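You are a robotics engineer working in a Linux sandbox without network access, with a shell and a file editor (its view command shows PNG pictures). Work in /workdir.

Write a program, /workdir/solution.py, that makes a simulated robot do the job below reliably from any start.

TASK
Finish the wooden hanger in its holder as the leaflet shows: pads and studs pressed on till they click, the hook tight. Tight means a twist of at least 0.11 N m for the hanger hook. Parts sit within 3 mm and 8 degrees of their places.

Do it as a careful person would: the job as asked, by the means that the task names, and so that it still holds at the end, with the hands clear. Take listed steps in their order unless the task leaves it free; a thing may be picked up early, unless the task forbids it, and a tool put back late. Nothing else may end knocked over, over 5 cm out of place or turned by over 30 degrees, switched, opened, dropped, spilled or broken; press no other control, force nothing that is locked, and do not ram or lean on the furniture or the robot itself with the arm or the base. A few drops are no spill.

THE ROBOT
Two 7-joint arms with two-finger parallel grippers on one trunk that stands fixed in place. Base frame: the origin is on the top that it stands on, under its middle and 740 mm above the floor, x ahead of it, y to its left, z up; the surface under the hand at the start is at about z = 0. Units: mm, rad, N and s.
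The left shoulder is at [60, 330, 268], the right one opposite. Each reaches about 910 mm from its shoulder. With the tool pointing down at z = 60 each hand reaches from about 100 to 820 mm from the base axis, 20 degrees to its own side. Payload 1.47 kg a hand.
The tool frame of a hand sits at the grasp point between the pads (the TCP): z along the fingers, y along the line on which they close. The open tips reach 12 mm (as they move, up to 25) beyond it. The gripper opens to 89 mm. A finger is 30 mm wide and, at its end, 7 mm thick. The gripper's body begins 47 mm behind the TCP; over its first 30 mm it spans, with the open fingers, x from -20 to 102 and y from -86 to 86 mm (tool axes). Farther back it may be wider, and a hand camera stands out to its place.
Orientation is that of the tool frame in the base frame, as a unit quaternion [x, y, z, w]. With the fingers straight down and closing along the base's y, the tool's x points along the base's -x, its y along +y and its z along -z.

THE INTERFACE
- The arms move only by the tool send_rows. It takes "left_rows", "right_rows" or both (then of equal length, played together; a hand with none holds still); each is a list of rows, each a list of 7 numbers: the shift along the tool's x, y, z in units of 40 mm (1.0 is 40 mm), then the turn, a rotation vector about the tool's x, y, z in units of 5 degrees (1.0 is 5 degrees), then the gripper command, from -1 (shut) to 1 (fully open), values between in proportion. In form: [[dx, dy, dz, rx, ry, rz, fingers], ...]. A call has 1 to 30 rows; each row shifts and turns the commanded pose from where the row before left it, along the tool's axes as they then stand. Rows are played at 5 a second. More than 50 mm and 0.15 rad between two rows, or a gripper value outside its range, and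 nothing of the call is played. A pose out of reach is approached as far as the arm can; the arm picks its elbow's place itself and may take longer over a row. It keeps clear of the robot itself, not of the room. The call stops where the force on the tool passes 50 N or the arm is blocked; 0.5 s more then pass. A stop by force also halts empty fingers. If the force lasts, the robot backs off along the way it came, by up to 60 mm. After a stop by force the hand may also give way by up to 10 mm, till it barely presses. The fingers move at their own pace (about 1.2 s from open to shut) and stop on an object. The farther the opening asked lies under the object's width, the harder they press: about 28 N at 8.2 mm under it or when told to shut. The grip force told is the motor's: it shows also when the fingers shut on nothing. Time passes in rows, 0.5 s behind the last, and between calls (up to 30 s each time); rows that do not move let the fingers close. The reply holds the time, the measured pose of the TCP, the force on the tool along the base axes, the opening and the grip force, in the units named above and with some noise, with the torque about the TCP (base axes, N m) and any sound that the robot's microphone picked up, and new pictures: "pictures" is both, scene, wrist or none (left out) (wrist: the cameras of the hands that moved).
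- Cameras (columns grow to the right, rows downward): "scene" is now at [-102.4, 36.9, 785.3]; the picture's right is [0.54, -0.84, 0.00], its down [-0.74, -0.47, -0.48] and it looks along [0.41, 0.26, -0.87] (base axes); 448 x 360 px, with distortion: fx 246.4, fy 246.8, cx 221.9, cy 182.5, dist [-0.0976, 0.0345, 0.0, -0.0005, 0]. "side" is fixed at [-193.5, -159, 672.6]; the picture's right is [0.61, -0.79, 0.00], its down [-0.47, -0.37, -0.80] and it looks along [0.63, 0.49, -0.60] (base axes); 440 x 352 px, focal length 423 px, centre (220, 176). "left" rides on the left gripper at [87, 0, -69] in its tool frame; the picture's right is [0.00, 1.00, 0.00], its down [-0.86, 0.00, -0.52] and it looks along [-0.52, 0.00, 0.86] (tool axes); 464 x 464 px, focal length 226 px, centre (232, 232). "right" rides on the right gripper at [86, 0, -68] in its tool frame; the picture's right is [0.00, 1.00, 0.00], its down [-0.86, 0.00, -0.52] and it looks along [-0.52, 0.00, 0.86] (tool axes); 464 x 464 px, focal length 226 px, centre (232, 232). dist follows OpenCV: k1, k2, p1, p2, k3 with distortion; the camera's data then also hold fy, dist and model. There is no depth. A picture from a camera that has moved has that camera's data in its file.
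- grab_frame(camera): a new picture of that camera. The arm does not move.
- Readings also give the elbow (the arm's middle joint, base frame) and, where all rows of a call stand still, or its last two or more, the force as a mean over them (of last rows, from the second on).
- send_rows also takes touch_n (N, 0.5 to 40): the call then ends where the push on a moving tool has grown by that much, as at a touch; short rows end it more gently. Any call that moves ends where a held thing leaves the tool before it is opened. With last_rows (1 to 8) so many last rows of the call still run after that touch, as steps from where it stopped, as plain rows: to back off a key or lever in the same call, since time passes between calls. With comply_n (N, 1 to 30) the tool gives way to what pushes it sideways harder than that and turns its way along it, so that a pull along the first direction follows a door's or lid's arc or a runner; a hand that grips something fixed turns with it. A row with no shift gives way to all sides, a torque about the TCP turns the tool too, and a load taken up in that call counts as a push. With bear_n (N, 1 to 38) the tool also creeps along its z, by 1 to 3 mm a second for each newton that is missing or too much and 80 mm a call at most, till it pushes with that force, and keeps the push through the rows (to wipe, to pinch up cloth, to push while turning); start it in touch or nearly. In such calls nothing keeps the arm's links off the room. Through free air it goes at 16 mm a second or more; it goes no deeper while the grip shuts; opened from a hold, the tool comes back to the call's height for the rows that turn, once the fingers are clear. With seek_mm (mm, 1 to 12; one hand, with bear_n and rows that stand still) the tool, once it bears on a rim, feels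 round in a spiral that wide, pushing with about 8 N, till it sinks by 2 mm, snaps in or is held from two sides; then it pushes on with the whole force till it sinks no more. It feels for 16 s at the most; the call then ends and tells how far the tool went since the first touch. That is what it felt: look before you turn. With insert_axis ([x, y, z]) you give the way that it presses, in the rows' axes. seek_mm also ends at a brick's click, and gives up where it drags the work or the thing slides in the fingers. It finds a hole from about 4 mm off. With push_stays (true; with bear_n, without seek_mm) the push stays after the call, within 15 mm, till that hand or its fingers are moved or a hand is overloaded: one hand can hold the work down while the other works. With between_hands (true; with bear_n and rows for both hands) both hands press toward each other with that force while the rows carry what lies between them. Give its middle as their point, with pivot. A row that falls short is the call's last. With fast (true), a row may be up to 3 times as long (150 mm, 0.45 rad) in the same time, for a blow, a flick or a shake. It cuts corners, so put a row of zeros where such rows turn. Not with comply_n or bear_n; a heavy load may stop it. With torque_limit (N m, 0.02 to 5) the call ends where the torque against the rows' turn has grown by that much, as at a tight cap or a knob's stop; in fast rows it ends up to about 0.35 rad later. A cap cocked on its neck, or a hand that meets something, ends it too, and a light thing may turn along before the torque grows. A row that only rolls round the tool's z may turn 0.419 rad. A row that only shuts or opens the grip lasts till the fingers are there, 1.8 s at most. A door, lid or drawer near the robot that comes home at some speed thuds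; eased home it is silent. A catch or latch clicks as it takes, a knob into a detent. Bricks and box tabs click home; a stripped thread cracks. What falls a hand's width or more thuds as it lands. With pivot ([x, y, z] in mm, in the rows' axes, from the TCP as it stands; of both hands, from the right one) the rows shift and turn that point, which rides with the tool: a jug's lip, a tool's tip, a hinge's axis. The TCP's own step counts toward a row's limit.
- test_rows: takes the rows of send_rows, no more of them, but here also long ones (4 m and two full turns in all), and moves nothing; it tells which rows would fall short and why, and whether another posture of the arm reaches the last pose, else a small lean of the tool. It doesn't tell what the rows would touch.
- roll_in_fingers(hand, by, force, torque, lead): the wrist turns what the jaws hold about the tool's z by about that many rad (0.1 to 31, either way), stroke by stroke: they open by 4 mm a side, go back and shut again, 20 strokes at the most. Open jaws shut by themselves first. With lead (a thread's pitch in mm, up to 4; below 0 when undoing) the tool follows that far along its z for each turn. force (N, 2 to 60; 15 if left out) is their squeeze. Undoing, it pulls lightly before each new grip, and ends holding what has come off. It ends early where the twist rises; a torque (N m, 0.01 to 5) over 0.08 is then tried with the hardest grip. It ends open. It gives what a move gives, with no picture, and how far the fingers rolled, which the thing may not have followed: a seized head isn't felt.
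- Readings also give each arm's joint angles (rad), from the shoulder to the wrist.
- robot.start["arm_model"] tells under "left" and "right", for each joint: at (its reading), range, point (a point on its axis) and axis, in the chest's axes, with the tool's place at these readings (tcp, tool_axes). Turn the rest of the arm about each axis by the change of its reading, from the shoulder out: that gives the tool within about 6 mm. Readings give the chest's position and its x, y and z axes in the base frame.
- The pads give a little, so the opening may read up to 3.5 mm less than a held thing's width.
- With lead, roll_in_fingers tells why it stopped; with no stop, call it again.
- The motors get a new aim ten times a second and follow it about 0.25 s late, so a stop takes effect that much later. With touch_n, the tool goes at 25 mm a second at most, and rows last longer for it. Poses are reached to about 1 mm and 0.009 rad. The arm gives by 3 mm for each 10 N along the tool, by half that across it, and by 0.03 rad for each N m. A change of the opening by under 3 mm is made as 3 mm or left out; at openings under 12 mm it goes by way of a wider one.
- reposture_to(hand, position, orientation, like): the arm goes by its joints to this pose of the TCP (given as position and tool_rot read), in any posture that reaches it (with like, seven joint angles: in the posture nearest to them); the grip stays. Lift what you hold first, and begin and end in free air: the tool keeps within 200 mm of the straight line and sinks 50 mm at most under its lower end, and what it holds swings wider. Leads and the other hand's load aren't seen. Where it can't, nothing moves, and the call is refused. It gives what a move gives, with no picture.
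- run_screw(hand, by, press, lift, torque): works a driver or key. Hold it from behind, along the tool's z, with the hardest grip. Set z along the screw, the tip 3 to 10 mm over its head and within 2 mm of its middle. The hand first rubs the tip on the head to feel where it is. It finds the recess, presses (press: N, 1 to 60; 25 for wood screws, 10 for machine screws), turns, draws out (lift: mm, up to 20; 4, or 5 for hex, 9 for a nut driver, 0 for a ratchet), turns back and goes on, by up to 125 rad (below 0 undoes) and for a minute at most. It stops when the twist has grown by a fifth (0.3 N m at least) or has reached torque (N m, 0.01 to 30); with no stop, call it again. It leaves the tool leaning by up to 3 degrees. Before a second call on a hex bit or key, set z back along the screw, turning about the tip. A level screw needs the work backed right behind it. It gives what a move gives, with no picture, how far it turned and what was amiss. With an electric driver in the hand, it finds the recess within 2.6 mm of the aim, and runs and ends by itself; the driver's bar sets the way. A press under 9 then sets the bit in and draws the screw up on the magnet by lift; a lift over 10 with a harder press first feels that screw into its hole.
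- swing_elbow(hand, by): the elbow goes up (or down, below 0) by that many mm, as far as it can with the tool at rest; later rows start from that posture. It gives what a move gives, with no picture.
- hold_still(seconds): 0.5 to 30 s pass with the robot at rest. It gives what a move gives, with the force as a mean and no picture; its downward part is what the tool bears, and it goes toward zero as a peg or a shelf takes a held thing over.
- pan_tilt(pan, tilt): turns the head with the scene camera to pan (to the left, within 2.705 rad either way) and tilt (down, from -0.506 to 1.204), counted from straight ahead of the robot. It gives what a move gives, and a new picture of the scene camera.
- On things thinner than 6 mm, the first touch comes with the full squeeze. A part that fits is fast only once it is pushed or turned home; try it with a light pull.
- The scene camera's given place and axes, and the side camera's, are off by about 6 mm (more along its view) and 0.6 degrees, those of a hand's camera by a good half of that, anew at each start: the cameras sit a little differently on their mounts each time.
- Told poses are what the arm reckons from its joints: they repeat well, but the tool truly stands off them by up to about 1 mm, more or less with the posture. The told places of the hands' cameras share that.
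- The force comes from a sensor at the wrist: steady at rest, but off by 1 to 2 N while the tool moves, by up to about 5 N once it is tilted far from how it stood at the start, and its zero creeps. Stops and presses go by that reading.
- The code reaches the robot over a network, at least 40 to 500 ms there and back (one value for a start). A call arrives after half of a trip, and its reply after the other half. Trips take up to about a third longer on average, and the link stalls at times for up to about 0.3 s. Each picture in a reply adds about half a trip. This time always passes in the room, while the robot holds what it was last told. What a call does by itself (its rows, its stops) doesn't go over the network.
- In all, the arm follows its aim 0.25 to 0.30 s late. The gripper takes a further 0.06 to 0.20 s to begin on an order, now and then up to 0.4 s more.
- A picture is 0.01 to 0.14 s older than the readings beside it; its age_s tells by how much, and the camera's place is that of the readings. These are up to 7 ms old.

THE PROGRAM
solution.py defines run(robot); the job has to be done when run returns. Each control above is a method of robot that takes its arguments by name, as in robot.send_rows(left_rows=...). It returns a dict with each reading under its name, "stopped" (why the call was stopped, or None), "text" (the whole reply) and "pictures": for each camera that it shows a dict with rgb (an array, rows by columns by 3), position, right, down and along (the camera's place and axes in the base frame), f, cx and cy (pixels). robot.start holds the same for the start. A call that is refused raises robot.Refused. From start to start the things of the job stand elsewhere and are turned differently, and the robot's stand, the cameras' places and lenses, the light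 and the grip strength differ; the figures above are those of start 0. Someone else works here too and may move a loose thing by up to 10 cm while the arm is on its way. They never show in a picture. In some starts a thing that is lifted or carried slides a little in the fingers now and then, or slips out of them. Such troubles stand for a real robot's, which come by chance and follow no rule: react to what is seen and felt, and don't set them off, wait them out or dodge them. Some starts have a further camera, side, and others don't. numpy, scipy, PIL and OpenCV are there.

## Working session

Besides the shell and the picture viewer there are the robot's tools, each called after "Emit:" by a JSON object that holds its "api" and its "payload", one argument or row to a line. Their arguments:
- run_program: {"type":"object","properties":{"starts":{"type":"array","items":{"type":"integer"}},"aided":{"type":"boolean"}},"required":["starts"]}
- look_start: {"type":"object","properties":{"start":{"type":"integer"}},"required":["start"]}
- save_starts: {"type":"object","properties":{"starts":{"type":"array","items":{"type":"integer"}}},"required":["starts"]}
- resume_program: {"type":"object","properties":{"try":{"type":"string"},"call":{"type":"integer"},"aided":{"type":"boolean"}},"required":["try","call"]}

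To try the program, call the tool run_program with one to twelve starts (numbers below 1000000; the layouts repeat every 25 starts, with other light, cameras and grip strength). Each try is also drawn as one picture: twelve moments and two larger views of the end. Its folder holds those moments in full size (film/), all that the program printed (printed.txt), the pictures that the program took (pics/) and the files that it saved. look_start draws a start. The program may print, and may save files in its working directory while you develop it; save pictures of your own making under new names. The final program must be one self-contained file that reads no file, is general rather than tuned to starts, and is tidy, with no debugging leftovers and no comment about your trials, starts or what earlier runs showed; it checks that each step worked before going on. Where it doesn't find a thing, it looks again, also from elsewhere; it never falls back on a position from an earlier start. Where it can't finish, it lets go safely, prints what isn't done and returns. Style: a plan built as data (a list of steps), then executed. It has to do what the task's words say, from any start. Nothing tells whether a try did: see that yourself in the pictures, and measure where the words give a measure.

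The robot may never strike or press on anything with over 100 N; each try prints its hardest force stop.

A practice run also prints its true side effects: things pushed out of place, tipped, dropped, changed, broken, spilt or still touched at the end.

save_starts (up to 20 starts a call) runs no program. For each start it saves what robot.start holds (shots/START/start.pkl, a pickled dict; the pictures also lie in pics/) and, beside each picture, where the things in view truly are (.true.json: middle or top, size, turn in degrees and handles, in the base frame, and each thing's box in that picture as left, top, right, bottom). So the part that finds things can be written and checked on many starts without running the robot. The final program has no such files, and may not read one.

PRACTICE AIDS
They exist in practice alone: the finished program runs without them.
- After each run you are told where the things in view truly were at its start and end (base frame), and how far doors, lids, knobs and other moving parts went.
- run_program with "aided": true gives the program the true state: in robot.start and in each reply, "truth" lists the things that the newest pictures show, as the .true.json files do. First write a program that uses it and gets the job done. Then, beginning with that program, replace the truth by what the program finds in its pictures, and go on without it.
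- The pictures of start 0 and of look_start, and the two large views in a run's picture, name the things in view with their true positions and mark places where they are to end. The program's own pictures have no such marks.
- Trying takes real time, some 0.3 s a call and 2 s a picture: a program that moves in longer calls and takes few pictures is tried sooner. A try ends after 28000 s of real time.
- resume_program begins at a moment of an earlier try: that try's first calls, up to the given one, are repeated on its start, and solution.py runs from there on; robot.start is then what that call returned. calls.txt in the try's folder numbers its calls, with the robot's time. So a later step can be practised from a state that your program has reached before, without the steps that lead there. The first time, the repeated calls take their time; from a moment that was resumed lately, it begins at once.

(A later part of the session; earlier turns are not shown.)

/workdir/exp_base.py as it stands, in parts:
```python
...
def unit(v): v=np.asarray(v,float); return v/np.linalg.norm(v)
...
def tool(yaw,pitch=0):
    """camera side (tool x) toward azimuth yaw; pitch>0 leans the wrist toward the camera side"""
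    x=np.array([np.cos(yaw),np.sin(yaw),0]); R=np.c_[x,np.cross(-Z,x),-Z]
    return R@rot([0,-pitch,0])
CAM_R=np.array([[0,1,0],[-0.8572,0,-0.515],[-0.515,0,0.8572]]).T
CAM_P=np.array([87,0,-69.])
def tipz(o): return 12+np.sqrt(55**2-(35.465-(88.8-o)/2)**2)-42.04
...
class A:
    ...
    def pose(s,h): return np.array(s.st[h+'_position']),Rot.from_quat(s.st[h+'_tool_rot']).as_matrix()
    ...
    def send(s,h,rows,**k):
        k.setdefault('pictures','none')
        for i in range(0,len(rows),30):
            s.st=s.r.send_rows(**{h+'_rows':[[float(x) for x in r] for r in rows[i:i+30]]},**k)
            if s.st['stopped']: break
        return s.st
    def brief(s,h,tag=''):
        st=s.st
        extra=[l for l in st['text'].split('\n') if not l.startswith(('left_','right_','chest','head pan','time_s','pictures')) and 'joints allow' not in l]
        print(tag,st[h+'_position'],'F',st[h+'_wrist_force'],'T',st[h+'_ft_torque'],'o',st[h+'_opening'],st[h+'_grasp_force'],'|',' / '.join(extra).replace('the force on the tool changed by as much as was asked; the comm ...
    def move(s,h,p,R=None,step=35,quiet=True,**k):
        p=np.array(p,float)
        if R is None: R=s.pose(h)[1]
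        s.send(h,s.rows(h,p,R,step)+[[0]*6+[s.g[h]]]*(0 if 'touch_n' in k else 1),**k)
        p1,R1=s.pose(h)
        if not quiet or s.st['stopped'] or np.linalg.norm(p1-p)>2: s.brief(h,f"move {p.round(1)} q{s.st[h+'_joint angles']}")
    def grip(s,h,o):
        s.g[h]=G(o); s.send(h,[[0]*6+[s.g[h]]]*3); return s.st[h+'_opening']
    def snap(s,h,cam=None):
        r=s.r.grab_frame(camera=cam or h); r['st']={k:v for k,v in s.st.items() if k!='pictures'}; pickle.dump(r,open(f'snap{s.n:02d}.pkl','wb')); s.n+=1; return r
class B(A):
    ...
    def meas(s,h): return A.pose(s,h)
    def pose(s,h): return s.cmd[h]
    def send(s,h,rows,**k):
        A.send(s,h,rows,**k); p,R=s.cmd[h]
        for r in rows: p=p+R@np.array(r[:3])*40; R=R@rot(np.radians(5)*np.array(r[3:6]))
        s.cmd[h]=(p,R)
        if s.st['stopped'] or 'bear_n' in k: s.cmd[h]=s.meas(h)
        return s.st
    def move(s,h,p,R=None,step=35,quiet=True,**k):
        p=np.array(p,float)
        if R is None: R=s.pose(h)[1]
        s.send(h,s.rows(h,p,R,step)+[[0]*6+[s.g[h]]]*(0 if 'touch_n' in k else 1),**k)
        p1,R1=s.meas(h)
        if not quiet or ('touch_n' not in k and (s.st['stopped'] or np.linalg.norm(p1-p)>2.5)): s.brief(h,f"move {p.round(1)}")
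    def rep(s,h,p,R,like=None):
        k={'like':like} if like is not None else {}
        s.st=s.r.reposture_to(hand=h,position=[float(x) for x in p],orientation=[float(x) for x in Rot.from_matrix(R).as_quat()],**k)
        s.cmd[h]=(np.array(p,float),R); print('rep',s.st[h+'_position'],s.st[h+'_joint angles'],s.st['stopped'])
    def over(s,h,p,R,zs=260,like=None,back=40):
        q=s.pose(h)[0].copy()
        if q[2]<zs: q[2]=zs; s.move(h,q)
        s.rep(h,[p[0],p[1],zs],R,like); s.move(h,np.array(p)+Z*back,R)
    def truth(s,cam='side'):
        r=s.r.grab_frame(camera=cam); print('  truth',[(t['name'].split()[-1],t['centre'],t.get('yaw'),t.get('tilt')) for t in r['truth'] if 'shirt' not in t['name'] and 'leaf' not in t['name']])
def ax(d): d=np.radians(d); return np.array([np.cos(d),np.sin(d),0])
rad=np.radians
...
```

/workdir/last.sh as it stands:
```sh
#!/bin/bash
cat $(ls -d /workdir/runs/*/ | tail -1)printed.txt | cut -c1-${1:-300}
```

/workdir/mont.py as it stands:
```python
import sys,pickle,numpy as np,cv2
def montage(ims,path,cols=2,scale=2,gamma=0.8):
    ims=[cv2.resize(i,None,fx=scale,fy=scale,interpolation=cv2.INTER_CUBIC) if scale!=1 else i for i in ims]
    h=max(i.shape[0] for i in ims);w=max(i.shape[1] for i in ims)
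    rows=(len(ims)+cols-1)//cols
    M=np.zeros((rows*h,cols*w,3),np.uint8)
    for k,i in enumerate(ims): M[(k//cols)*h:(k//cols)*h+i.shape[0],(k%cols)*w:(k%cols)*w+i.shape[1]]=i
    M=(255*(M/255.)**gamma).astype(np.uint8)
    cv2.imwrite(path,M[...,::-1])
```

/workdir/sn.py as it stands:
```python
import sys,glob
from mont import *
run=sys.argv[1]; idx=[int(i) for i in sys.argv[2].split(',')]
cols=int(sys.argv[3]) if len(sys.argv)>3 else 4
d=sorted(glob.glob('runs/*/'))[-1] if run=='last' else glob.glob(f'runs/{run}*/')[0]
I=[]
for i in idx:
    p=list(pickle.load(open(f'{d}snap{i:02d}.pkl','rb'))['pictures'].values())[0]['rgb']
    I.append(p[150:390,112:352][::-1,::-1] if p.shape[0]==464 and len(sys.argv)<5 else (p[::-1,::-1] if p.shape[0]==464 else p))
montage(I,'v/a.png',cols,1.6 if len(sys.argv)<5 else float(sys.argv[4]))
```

```bash
cd /workdir; ./last.sh 260
```

```text
rep [301.2, 99.2, 200.0] [0.688, -0.436, 0.068, 2.545, 0.037, 1.033, -1.229] None
rep [447.8, 190.0, 239.3] [0.74, -0.215, -0.367, 2.222, -0.087, 1.117, 0.944] None
on [448.14515314 189.58217744 190.52102799] [447.4, 189.2, 193.9] F [-0.4, 0.6, 0.3] T [-0.07, 0.07, 0.01] o 4.0 26.0 | stopped in row 13 (left hand): touch
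  truth [('hook', [448.0, 189.0, 171.0], 30.0, 0), ('hanger', [448.0, 189.0, 75.0], -104.0, 0)]
turn 0 q7 -2.171 [448.1, 190.2, 193.9] F [0.3, 0.0, -1.5] T [-0.03, 0.01, 0.02] o 4.0 25.3 | 
  truth [('hook', [448.0, 189.0, 171.0], -150.0, 0), ('hanger', [448.0, 189.0, 75.0], -104.0, 0)]
regrip [448.4, 190.1, 193.8] F [-0.1, 0.5, -0.4] T [-0.08, -0.03, 0.01] o 4.0 25.6 | 
turn 1 q7 -2.18 [448.3, 190.1, 194.0] F [-0.1, -0.1, -0.2] T [-0.03, 0.06, -0.01] o 4.0 25.3 | 
  truth [('hook', [449.0, 190.0, 170.0], 30.0, 0), ('hanger', [449.0, 190.0, 75.0], -104.0, 0)]
regrip [448.1, 189.2, 193.6] F [0.1, 0.1, -0.7] T [-0.03, 0.03, -0.01] o 4.0 25.3 | 
turn 2 q7 -2.182 [447.8, 189.7, 193.6] F [0.1, 0.2, -0.2] T [-0.06, 0.03, 0.01] o 4.0 25.4 | 
  truth [('hook', [448.0, 189.0, 170.0], -150.0, 0), ('hanger', [448.0, 189.0, 76.0], -104.0, 0)]
regrip [448.0, 189.6, 193.5] F [0.3, 0.2, -0.2] T [-0.06, 0.01, 0.02] o 4.0 25.5 | 
turn 3 q7 -2.168 [448.0, 189.6, 193.1] F [-0.2, 0.2, -0.2] T [-0.05, 0.0, 0.0] o 4.0 25.2 | 
  truth [('hook', [448.0, 189.0, 169.0], 30.0, 0), ('hanger', [448.0, 190.0, 75.0], -104.0, 0)]
regrip [448.2, 189.1, 193.7] F [0.1, -0.3, -0.5] T [0.03, 0.05, 0.02] o 3.5 25.2 | 
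turn 4 q7 -2.173 [448.1, 189.6, 193.4] F [-0.2, 0.1, -0.6] T [-0.05, -0.03, 0.01] o 3.5 25.4 | 
  truth [('hook', [448.0, 189.0, 168.0], -150.0, 0), ('hanger', [448.0, 189.0, 75.0], -104.0, 0)]
regrip [448.1, 189.8, 194.5] F [-0.1, 0.3, -0.4] T [-0.06, -0.03, 0.0] o 3.2 25.2 | 
turn 5 q7 -2.18 [448.0, 189.9, 194.0] F [-0.1, 0.3, -0.2] T [-0.01, 0.08, -0.01] o 3.2 25.1 | 
  truth [('hook', [449.0, 190.0, 168.0], 30.0, 0), ('hanger', [448.0, 190.0, 75.0], -104.0, 0)]
regrip [448.0, 189.4, 193.6] F [0.2, -0.1, -0.2] T [0.01, 0.06, 0.0] o 3.2 25.3 | 
turn 6 q7 -2.176 [447.9, 189.9, 193.8] F [0.1, 0.1, -0.4] T [-0.03, -0.02, 0.02] o 3.2 25.5 | 
  truth [('hook', [447.0, 189.0, 168.0], -150.0, 0), ('hanger', [448.0, 189.0, 76.0], -104.0, 0)]
regrip [448.3, 189.9, 193.8] F [0.1, 0.0, -0.1] T [0.0, 0.02, 0.02] o 3.2 25.1 | 
turn 7 q7 -2.176 [448.2, 189.9, 193.4] F [-0.1, 0.2, -0.3] T [-0.04, 0.13, 0.02] o 3.2 25.2 | stopped in row 12 (left hand): the torque grew by the amount asked; the commanded pose is now the measured one
  truth [('hook', [449.0, 190.0, 167.0], 30.0, 0), ('hanger', [448.0, 190.0, 75.0], -104.0, 0)]
more 0 q7 -2.239 [448.2, 190.0, 193.4] F [-0.2, 0.1, -0.1] T [-0.01, 0.01, 0.14] o 3.5 25.4 | 
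more 1 q7 -2.307 [448.2, 190.0, 193.4] F [0.1, 0.0, 0.3] T [0.0, 0.06, 0.2] o 3.5 24.9 | 
more 2 q7 -2.377 [448.2, 190.0, 193.4] F [-0.4, 0.2, -0.3] T [-0.03, 0.01, 0.27] o 3.5 25.2 | 
  truth [('hook', [449.0, 190.0, 167.0], 19.0, 0), ('hanger', [448.0, 190.0, 75.0], -104.0, 0)]
more 3 q7 -2.44 [448.2, 190.1, 193.4] F [-0.5, 0.1, -0.1] T [-0.04, -0.04, 0.32] o 3.5 25.4 | 
more 4 q7 -2.508 [448.2, 190.1, 193.4] F [-0.2, -0.2, 0.0] T [0.0, 0.02, 0.37] o 3.5 25.2 | 
more 5 q7 -2.58 [448.3, 190.1, 193.4] F [-0.1, -0.1, -0.1] T [-0.01, 0.05, 0.42] o 4.0 25.9 | 
  truth [('hook', [449.0, 190.0, 167.0], 8.0, 0), ('hanger', [448.0, 190.0, 75.0], -104.0, 0)]
more 6 q7 -2.646 [448.1, 190.0, 193.3] F [-0.4, -0.2, 0.0] T [0.0, 0.05, 0.5] o 4.0 25.4 | 
more 7 q7 -2.71 [448.2, 190.0, 193.3] F [-0.4, -0.2, -0.1] T [0.0, 0.0, 0.54] o 4.0 25.0 | 
more 8 q7 -2.779 [448.1, 190.1, 193.3] F [-0.5, -0.6, -0.3] T [0.04, 0.0, 0.62] o 4.5 25.2 | 
  truth [('hook', [449.0, 190.0, 167.0], -3.0, 0), ('hanger', [448.0, 190.0, 75.0], -104.0, 0)]
more 9 q7 -2.845 [448.2, 190.1, 193.4] F [-0.4, -0.2, 0.3] T [0.0, 0.03, 0.66] o 4.8 26.2 | 
more 10 q7 -2.911 [448.2, 190.1, 193.4] F [-0.5, -0.6, 0.2] T [0.05, 0.01, 0.71] o 6.1 26.9 | 
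more 11 q7 -2.981 [448.0, 190.1, 193.5] F [0.5, 2.0, -0.2] T [0.01, -0.04, 0.75] o 6.7 27.7 | 
  truth [('hook', [449.0, 190.0, 167.0], -10.0, 0), ('hanger', [448.0, 190.0, 75.0], -104.0, 0)]
more 12 q7 -3.047 [448.0, 190.0, 193.6] F [0.9, 2.4, 0.0] T [0.0, -0.06, 0.8] o 8.0 27.6 | 
more 13 q7 -3.021 [447.9, 190.0, 193.7] F [-0.2, 0.3, 0.2] T [0.02, 0.03, 0.79] o 8.8 27.7 | 
more 14 q7 -3.03 [448.1, 190.0, 193.7] F [-0.5, 2.4, 0.6] T [0.03, 0.17, 0.89] o 9.9 27.7 | 
  truth [('hook', [449.0, 189.0, 167.0], -16.0, 1), ('hanger', [448.0, 190.0, 75.0], -104.0, 1)]
more 15 q7 -3.032 [448.3, 189.9, 193.7] F [-0.6, 2.3, 0.3] T [0.06, 0.1, 0.98] o 10.9 27.7 | 
  truth [('hook', [449.0, 189.0, 167.0], -18.0, 1), ('hanger', [448.0, 189.0, 75.0], -104.0, 1)]
```

```bash
cd /workdir; cat > e5.py <<'E'
def run(robot):
    a=B(robot); h='left'
    u=ax(-104); n=ax(-14); c=np.array([448,189,0.])-0.6*u
    a.grip(h,30); R=tool(rad(68)); p=np.array([301,99,40+tipz(4)]); a.over(h,p,R,zs=200,back=55,like=[0.3,0,0.3,2.2,0,1,2]); a.move(h,p,R); a.grip(h,0); a.move(h,p+Z*40); a.snap(h)
    for YAW,off in ((80,2*u+1*n),(35,-2.5*u-1*n)):
        R=tool(rad(YAW)); p=c+Z*(126+40+tipz(4)); a.over(h,p,R,zs=240,back=20,like=[0.5,-0.2,-0.15,2.2,0,1.1,1.5])
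        a.move(h,p+Z*15+off); a.snap(h); a.move(h,p+off,step=1,touch_n=2); a.brief(h,f'on {p}')
        for t in range(3):
          if a.meas(h)[0][2]>p[2]+6:
            a.send(h,[[0]*6+[-1]]*3,bear_n=5,seek_mm=4); a.brief(h,f'seek')
        a.truth(); a.snap(h)
        a.move(h,np.r_[p[:2],a.meas(h)[0][2]],R); a.truth()
        for k in range(12):
            a.send(h,[[0,0,0.5/12/40,0,0,3,-1]]*12,torque_limit=0.1); a.brief(h,f'turn {k} q7 {a.st[h+"_joint angles"][6]}')
            if a.st['stopped']: break
            a.grip(h,64); a.send(h,[[0,0,0,0,0,-4.5,a.g[h]]]*8); a.grip(h,0)
        a.truth()
        for j in range(3):
            a.send(h,[[0,0,0,0,0,0.6,-1]]+[[0]*6+[-1]]*3); a.brief(h,f'more {j} q7 {a.st[h+"_joint angles"][6]}')
        a.truth(); a.snap(h)
        if YAW!=80: break
        for j in range(9):
            a.send(h,[[0,0,-0.5/12/40,0,0,-3,-1]]*12)
            if j<8: a.grip(h,64); a.send(h,[[0,0,0,0,0,4.5,a.g[h]]]*8); a.grip(h,0)
        a.truth(); a.move(h,a.pose(h)[0]+Z*3,quiet=False); a.truth();  a.move(h,a.pose(h)[0]+Z*15,step=5,quiet=False); a.truth()
    a.grip(h,40); a.move(h,a.pose(h)[0]+Z*70); a.truth()
E
(cat exp_base.py | sed "s/if 'shirt' not in t\['name'\] and 'leaf' not in t\['name'\]/if 'hook' in t['name'] or 'wooden' in t['name']/";  cat e5.py) > solution.py
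```

```text
(no output)
```

Emit:
{"api": "resume_program", "payload": {
  "try": "007_start0",
  "call": 251,
  "aided": true
}}

```text
start 0: the program ran to its end; ended at 645 s after 141 calls; force stops 0; side effects: none; picture: runs/010_start0/film.png
truly, at the start (base frame, mm): size ring middle [333.0, 132.0, 8.0], turned -180.0 degrees; shoulder pad middle [246.0, 373.0, 15.0], turned -76.0 degrees; strap stud middle [205.0, 100.0, 8.0], turned 107.0 degrees; shoulder pad middle [333.0, 385.0, 15.0], turned -147.0 degrees; strap stud middle [294.0, 221.0, 8.0], turned -5.0 degrees; hanger hook middle [382.0, 224.0, 7.0], turned 137.0 degrees; small wooden hanger middle [448.0, 189.0, 75.0], turned -104.0 degrees; hanger leaflet middle [611.0, 125.0, 133.0], turned -111.0 degrees
truly, at the end (base frame, mm): size ring middle [448.0, 189.0, 118.0], turned 160.0 degrees; shoulder pad middle [246.0, 373.0, 15.0], turned -76.0 degrees; strap stud middle [431.0, 124.0, 91.0], turned -21.0 degrees; shoulder pad middle [479.0, 309.0, 53.0], turned -104.0 degrees; strap stud middle [294.0, 221.0, 8.0], turned -5.0 degrees; hanger hook middle [448.0, 189.0, 167.0], turned 27.0 degrees; small wooden hanger middle [448.0, 189.0, 75.0], turned -104.0 degrees; hanger leaflet middle [611.0, 125.0, 133.0], turned -111.0 degrees; small blue t-shirt middle [330.0, -326.0, 24.0], its own corners (two of the hem, then the upper outer ends) [[319.0, -301.0, 2.0], [289.0, -247.0, 3.0], [311.0, -244.0, 4.0], [374.0, -383.0, 1.0]], the middle of its top edge [366.0, -212.0, 2.0], 26% lying open
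1.0, 0), ('hanger', [448.0, 189.0, 75.0], -104.0, 0)]
move [448.1 189.5 216.1] [448.6, 189.5, 211.9] F [0.1, 0.4, -0.1] T [-0.08, 0.02, -0.01] o 4.0 25.4 | 
  truth [('hook', [448.0, 188.0, 190.0], 71.0, 0), ('hanger', [448.0, 189.0, 75.0], -104.0, 0)]
move [448.1 189.5 240. ] [448.0, 189.9, 235.6] F [-0.1, 0.0, -0.2] T [-0.02, -0.02, 0.0] o 4.0 25.5 | 
rep [448.0, 189.2, 239.8] [0.881, -0.223, -0.499, 2.213, -0.115, 1.127, 1.052] None
on [448.14515314 189.58217744 190.52102799] [448.0, 192.3, 200.6] F [0.3, 0.3, 0.6] T [-0.05, 0.02, 0.01] o 4.0 24.7 | stopped in row 7 (left hand): touch
seek [449.5, 189.4, 193.0] F [-0.1, 0.1, 0.4] T [-0.03, -0.05, -0.01] o 4.0 25.8 | the left tool went since the first touch: [0.7, -2.4, -7.5] / stopped in row 3 (left hand): it sank and bears again, or is held from two sides; the commanded pose is now the measured one
  truth [('hook', [449.0, 189.0, 171.0], 35.0, 0), ('hanger', [448.0, 189.0, 75.0], -104.0, 0)]
  truth [('hook', [448.0, 189.0, 171.0], 35.0, 0), ('hanger', [448.0, 189.0, 75.0], -104.0, 0)]
turn 0 q7 -2.049 [448.0, 190.2, 193.0] F [0.2, 0.1, -1.4] T [-0.03, 0.06, 0.01] o 4.0 25.2 | 
turn 1 q7 -2.04 [448.3, 189.6, 192.6] F [-0.4, 0.1, 0.2] T [-0.05, -0.03, 0.01] o 4.0 25.8 | 
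turn 2 q7 -2.04 [447.9, 189.9, 192.9] F [-0.1, -0.1, -0.1] T [-0.02, -0.02, 0.01] o 4.0 26.0 | 
turn 3 q7 -2.046 [448.0, 189.2, 192.5] F [-0.9, 0.5, -0.2] T [-0.03, 0.04, 0.0] o 4.0 25.5 | 
turn 4 q7 -2.044 [447.7, 189.5, 192.6] F [-0.3, -0.3, -0.2] T [-0.01, -0.05, -0.01] o 4.0 25.9 | 
turn 5 q7 -2.044 [447.9, 189.5, 192.8] F [-0.4, 0.1, -0.2] T [-0.04, -0.03, 0.0] o 4.0 25.3 | 
turn 6 q7 -2.053 [448.2, 189.8, 192.2] F [-0.4, 0.1, -0.4] T [0.0, -0.04, 0.01] o 4.0 25.8 | 
turn 7 q7 -2.049 [447.7, 189.5, 192.6] F [-0.7, -0.2, -0.2] T [0.02, -0.03, 0.04] o 3.5 25.3 | stopped in row 12 (left hand): the torque grew by the amount asked; the commanded pose is now the measured one
  truth [('hook', [448.0, 189.0, 167.0], 35.0, 0), ('hanger', [448.0, 189.0, 75.0], -104.0, 0)]
more 0 q7 -2.093 [447.7, 189.5, 192.6] F [-0.4, -0.2, 0.1] T [0.0, -0.02, 0.14] o 3.5 25.9 | 
more 1 q7 -2.142 [447.7, 189.6, 192.6] F [-0.6, -0.2, -0.1] T [0.01, -0.04, 0.16] o 3.5 25.3 | 
more 2 q7 -2.19 [447.7, 189.6, 192.6] F [-0.3, -0.1, 0.1] T [0.01, -0.01, 0.22] o 3.5 25.1 | 
  truth [('hook', [448.0, 189.0, 167.0], 27.0, 0), ('hanger', [448.0, 189.0, 75.0], -104.0, 0)]
  truth [('hook', [448.0, 189.0, 167.0], 27.0, 0), ('hanger', [448.0, 189.0, 75.0], -104.0, 0)]
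```

```bash
cd /workdir; ./last.sh 300 | grep -v '^turn [1-6]' | head -30; python3 sn.py last 0,1,2,3 4
```

```text
rep [301.0, 99.2, 199.5] [0.648, -0.438, 0.108, 2.546, 0.054, 1.031, 1.906] None
rep [448.0, 188.6, 239.5] [0.3, -0.192, 0.047, 2.211, 0.01, 1.124, 1.733] None
on [448.14515314 189.58217744 190.52102799] [449.1, 187.1, 201.5] F [0.1, 0.2, 0.3] T [-0.03, 0.03, 0.01] o 4.0 25.8 | stopped in row 7 (left hand): touch
seek [447.6, 190.3, 194.1] F [0.1, 0.2, 0.0] T [-0.04, 0.01, 0.02] o 4.0 25.2 | the left tool went since the first touch: [-2.0, 3.2, -7.6] / stopped in row 3 (left hand): it sank and bears again, or is held from two sides; the commanded pose is now the measured one
  truth [('hook', [448.0, 190.0, 171.0], -100.0, 0), ('hanger', [448.0, 190.0, 75.0], -104.0, 0)]
  truth [('hook', [449.0, 189.0, 171.0], -100.0, 0), ('hanger', [448.0, 189.0, 75.0], -104.0, 0)]
turn 0 q7 -1.375 [447.8, 189.4, 193.8] F [0.2, 0.2, -1.4] T [-0.04, 0.02, 0.01] o 4.0 26.0 | 
turn 7 q7 -1.381 [448.1, 189.5, 193.6] F [0.1, 0.6, -0.1] T [-0.09, 0.04, 0.07] o 3.2 25.3 | stopped in row 12 (left hand): the torque grew by the amount asked; the commanded pose is now the measured one
  truth [('hook', [448.0, 188.0, 167.0], -100.0, 0), ('hanger', [448.0, 189.0, 75.0], -104.0, 0)]
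more 0 q7 -1.424 [448.2, 189.6, 193.5] F [0.1, 0.4, -0.3] T [-0.04, 0.03, 0.12] o 3.5 25.1 | 
more 1 q7 -1.478 [448.4, 189.6, 193.2] F [0.2, 0.1, -0.4] T [-0.04, 0.02, 0.19] o 3.5 24.9 | 
more 2 q7 -1.529 [448.5, 189.7, 193.1] F [-0.3, 0.1, -0.2] T [-0.03, -0.04, 0.23] o 3.5 25.3 | 
  truth [('hook', [448.0, 189.0, 167.0], -108.0, 0), ('hanger', [448.0, 189.0, 75.0], -104.0, 0)]
  truth [('hook', [448.0, 188.0, 171.0], 71.0, 0), ('hanger', [448.0, 189.0, 75.0], -104.0, 0)]
move [448.1 189.5 201.1] [448.2, 189.8, 196.4] F [-0.2, 0.2, -0.3] T [-0.06, -0.02, 0.01] o 4.0 26.3 | 
  truth [('hook', [448.0, 188.0, 174.0], 71.0, 0), ('hanger', [448.0, 189.0, 75.0], -104.0, 0)]
move [448.1 189.5 216.1] [448.6, 189.5, 211.9] F [0.1, 0.4, -0.1] T [-0.08, 0.02, -0.01] o 4.0 25.4 | 
  truth [('hook', [448.0, 188.0, 190.0], 71.0, 0), ('hanger', [448.0, 189.0, 75.0], -104.0, 0)]
move [448.1 189.5 240. ] [448.0, 189.9, 235.6] F [-0.1, 0.0, -0.2] T [-0.02, -0.02, 0.0] o 4.0 25.5 | 
rep [448.0, 189.2, 239.8] [0.881, -0.223, -0.499, 2.213, -0.115, 1.127, 1.052] None
on [448.14515314 189.58217744 190.52102799] [448.0, 192.3, 200.6] F [0.3, 0.3, 0.6] T [-0.05, 0.02, 0.01] o 4.0 24.7 | stopped in row 7 (left hand): touch
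seek [449.5, 189.4, 193.0] F [-0.1, 0.1, 0.4] T [-0.03, -0.05, -0.01] o 4.0 25.8 | the left tool went since the first touch: [0.7, -2.4, -7.5] / stopped in row 3 (left hand): it sank and bears again, or is held from two sides; the commanded pose is now the measured one
  truth [('hook', [449.0, 189.0, 171.0], 35.0, 0), ('hanger', [448.0, 189.0, 75.0], -104.0, 0)]
  truth [('hook', [448.0, 189.0, 171.0], 35.0, 0), ('hanger', [448.0, 189.0, 75.0], -104.0, 0)]
turn 0 q7 -2.049 [448.0, 190.2, 193.0] F [0.2, 0.1, -1.4] T [-0.03, 0.06, 0.01] o 4.0 25.2 | 
turn 7 q7 -2.049 [447.7, 189.5, 192.6] F [-0.7, -0.2, -0.2] T [0.02, -0.03, 0.04] o 3.5 25.3 | stopped in row 12 (left hand): the torque grew by the amount asked; the commanded pose is now the measured one
  truth [('hook', [448.0, 189.0, 167.0], 35.0, 0), ('hanger', [448.0, 189.0, 75.0], -104.0, 0)]
more 0 q7 -2.093 [447.7, 189.5, 192.6] F [-0.4, -0.2, 0.1] T [0.0, -0.02, 0.14] o 3.5 25.9 | 
more 1 q7 -2.142 [447.7, 189.6, 192.6] F [-0.6, -0.2, -0.1] T [0.01, -0.04, 0.16] o 3.5 25.3 | 
more 2 q7 -2.19 [447.7, 189.6, 192.6] F [-0.3, -0.1, 0.1] T [0.01, -0.01, 0.22] o 3.5 25.1 | 
```

View /workdir/v/a.png

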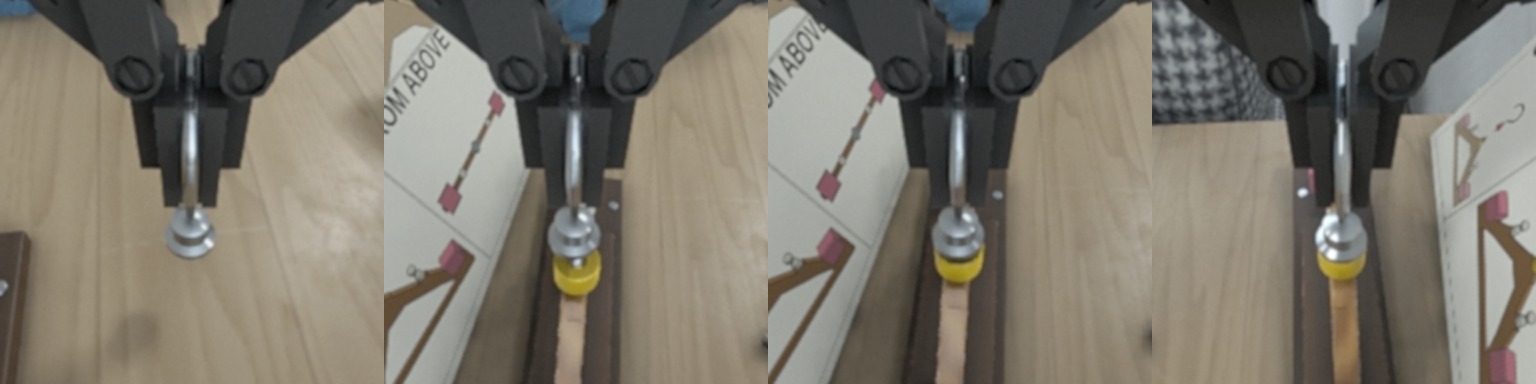

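```bash
cd /workdir
cat exp_base.py > solution.py; cat >> solution.py <<'E'
def look_pose(eye,target,xhint):
    a=unit(np.array(target,float)-eye); r=unit(np.cross(a,xhint)); d=np.cross(a,r)
    R=np.c_[r,d,a]@CAM_R.T
    return np.array(eye)-R@CAM_P,R
def run(robot):
    a=B(robot); h='left'
    a.move('right',[380,-250,330.])
    for az,r,z,yaw in [(90,400,330,270),(90,400,330,150),(70,400,330,150),(60,400,330,60),(30,400,330,30),(30,250,330,30),(-10,400,330,-10),(-50,400,330,-50),(0,300,330,110),(0,300,330,180)]:
        a.rep(h,np.array([60,330,z])+r*ax(az),tool(rad(yaw))); a.send(h,[[0]*6+[1]]); a.snap(h)
    a.rep(h,[380,120,300],tool(rad(180)),like=[-0.3,-0.5,0.8,2.3,0.3,1.3,2.9]); a.move(h,[380,120,200])
    p,R=look_pose(np.array([350,-90,270.]),[350,120,250],Z); a.rep('right',p,R)
    a.snap('right')
    a.grip(h,16); a.snap('right')
    a.move(h,[350,120,200],tool(rad(90))); a.snap('right'); a.grip(h,89); a.snap('right')
    a.move(h,[330,120,200],tool(rad(0))); a.snap('right')
    a.move(h,[350,160,200],tool(rad(-90))); a.snap('right')
    a.move(h,[350,200,300]); a.rep(h,[400,330,300],tool(0),like=[0,-0.5,0,2.3,0,1.3,0]); a.move(h,[330,330,200])
    p,R=look_pose(np.array([250,-130,350.]),[200,330,400],Z); a.rep('right',p,R); a.snap('right'); a.snap(h,'side')
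    a.move(h,[330,330,300]); a.rep(h,[60,650,250],tool(rad(90)),like=[-1.57,-0.5,0,2.3,0,1.3,0]);  a.snap('right'); a.snap(h,'side')
    p,R=look_pose(np.array([400,-130,350.]),[0,100,300],Z); a.rep('right',p,R); a.snap('right')
E
```

```text
(no output)
```

Emit:
{"api": "run_program", "payload": {
  "starts": [10],
  "aided": true
}}

```text
start 10: the program crashed; ended at 41 s after 34 calls; force stops 0; side effects: none; picture: runs/011_start10/film.png
truly, at the start (base frame, mm): size ring middle [35.0, 553.0, 8.0], turned -137.0 degrees; shoulder pad middle [5.0, 470.0, 15.0], turned -92.0 degrees; strap stud middle [219.0, 350.0, 8.0], turned 42.0 degrees; shoulder pad middle [150.0, 399.0, 15.0], turned -57.0 degrees; strap stud middle [219.0, 202.0, 8.0], turned -154.0 degrees; hanger hook middle [100.0, 625.0, 2.0], turned 1.0 degrees; small blue t-shirt middle [388.0, -74.0, 24.0], its own corners (two of the hem, then the upper outer ends) [[365.0, -57.0, 2.0], [314.0, -25.0, 3.0], [331.0, -11.0, 4.0], [453.0, -103.0, 1.0]], the middle of its top edge [364.0, 43.0, 2.0], 26% lying open; small wooden hanger middle [245.0, 435.0, 75.0], turned -76.0 degrees
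truly, at the end (base frame, mm): size ring middle [35.0, 553.0, 8.0], turned -137.0 degrees; shoulder pad middle [5.0, 470.0, 15.0], turned -92.0 degrees; strap stud middle [219.0, 350.0, 8.0], turned 42.0 degrees; shoulder pad middle [150.0, 399.0, 15.0], turned -57.0 degrees; strap stud middle [219.0, 202.0, 8.0], turned -154.0 degrees; hanger hook middle [100.0, 625.0, 2.0], turned 1.0 degrees; small blue t-shirt middle [388.0, -74.0, 24.0], its own corners (two of the hem, then the upper outer ends) [[365.0, -57.0, 2.0], [314.0, -25.0, 3.0], [331.0, -11.0, 4.0], [453.0, -103.0, 1.0]], the middle of its top edge [364.0, 43.0, 2.0], 26% lying open; folded orange t-shirt middle [447.0, -412.0, 30.0], turned -74.0 degrees; folded white t-shirt middle [455.0, -417.0, 10.0], turned -77.0 degrees; hanger leaflet middle [452.0, 466.0, 133.0], turned -75.0 degrees; small wooden hanger middle [245.0, 435.0, 75.0], turned -76.0 degrees
rep [60.7, 729.8, 329.4] [0.379, -1.344, -0.871, 1.911, -1.061, 2.114, -2.199] None
rep [59.8, 730.0, 329.9] [-1.576, -0.264, 0.005, 2.021, 0.002, 1.388, 1.045] None
rep [196.2, 706.3, 330.0] [-1.426, -0.269, 0.175, 2.021, 0.049, 1.389, 1.349] None
rep [260.6, 675.9, 329.7] [-0.279, -0.347, -0.641, 2.021, -0.209, 1.407, 0.19] None
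rep [406.9, 528.9, 329.7] [-0.051, -0.29, -0.4, 2.021, -0.119, 1.395, 0.108] None
rep [276.4, 455.2, 330.3] [-0.489, -0.794, -0.024, 2.398, -0.016, 1.534, 0.014] None
rep [454.6, 258.7, 329.5] [0.012, -0.265, 0.147, 2.021, 0.033, 1.388, -0.028] None
rep [317.6, 24.9, 330.2] [0.333, -0.305, 0.454, 2.026, 0.136, 1.393, -0.126] None
rep [359.4, 330.6, 329.7] [-0.949, -0.822, 0.613, 2.269, 0.436, 1.592, 1.426] None
rep [360.1, 330.1, 330.1] [-1.667, -1.339, 0.731, 2.189, 0.822, 2.044, 2.138] None
rep [379.4, 119.4, 299.6] [-0.956, -0.974, 1.004, 2.093, 0.775, 1.677, 3.016] None
Traceback (most recent call last):
  File "solution.py", line 90, in run
    p,R=look_pose(np.array([350,-90,270.]),[350,120,250],Z); a.rep('right',p,R)
                                                             ~~~~~^^^^^^^^^^^^^
  File "solution.py", line 65, in rep
    s.st=s.r.reposture_to(hand=h,position=[float(x) for x in p],orientation=[float(x) for x in Rot.from_matrix(R).as_quat()],**k)
         ~~~~~~~~~~~~~~~~^^^^^^^^^^^^^^^^^^^^^^^^^^^^^^^^^^^^^^^^^^^^^^^^^^^^^^^^^^^^^^^^^^^^^^^^^^^^^^^^^^^^^^^^^^^^^^^^^^^^^^^^
Refused: it found no way there; nothing moved
```

```bash
cd /workdir; python3 sn.py last 0,1,2,3,4,5,6,7,8,9 5 0.8
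```

```text
(no output)
```

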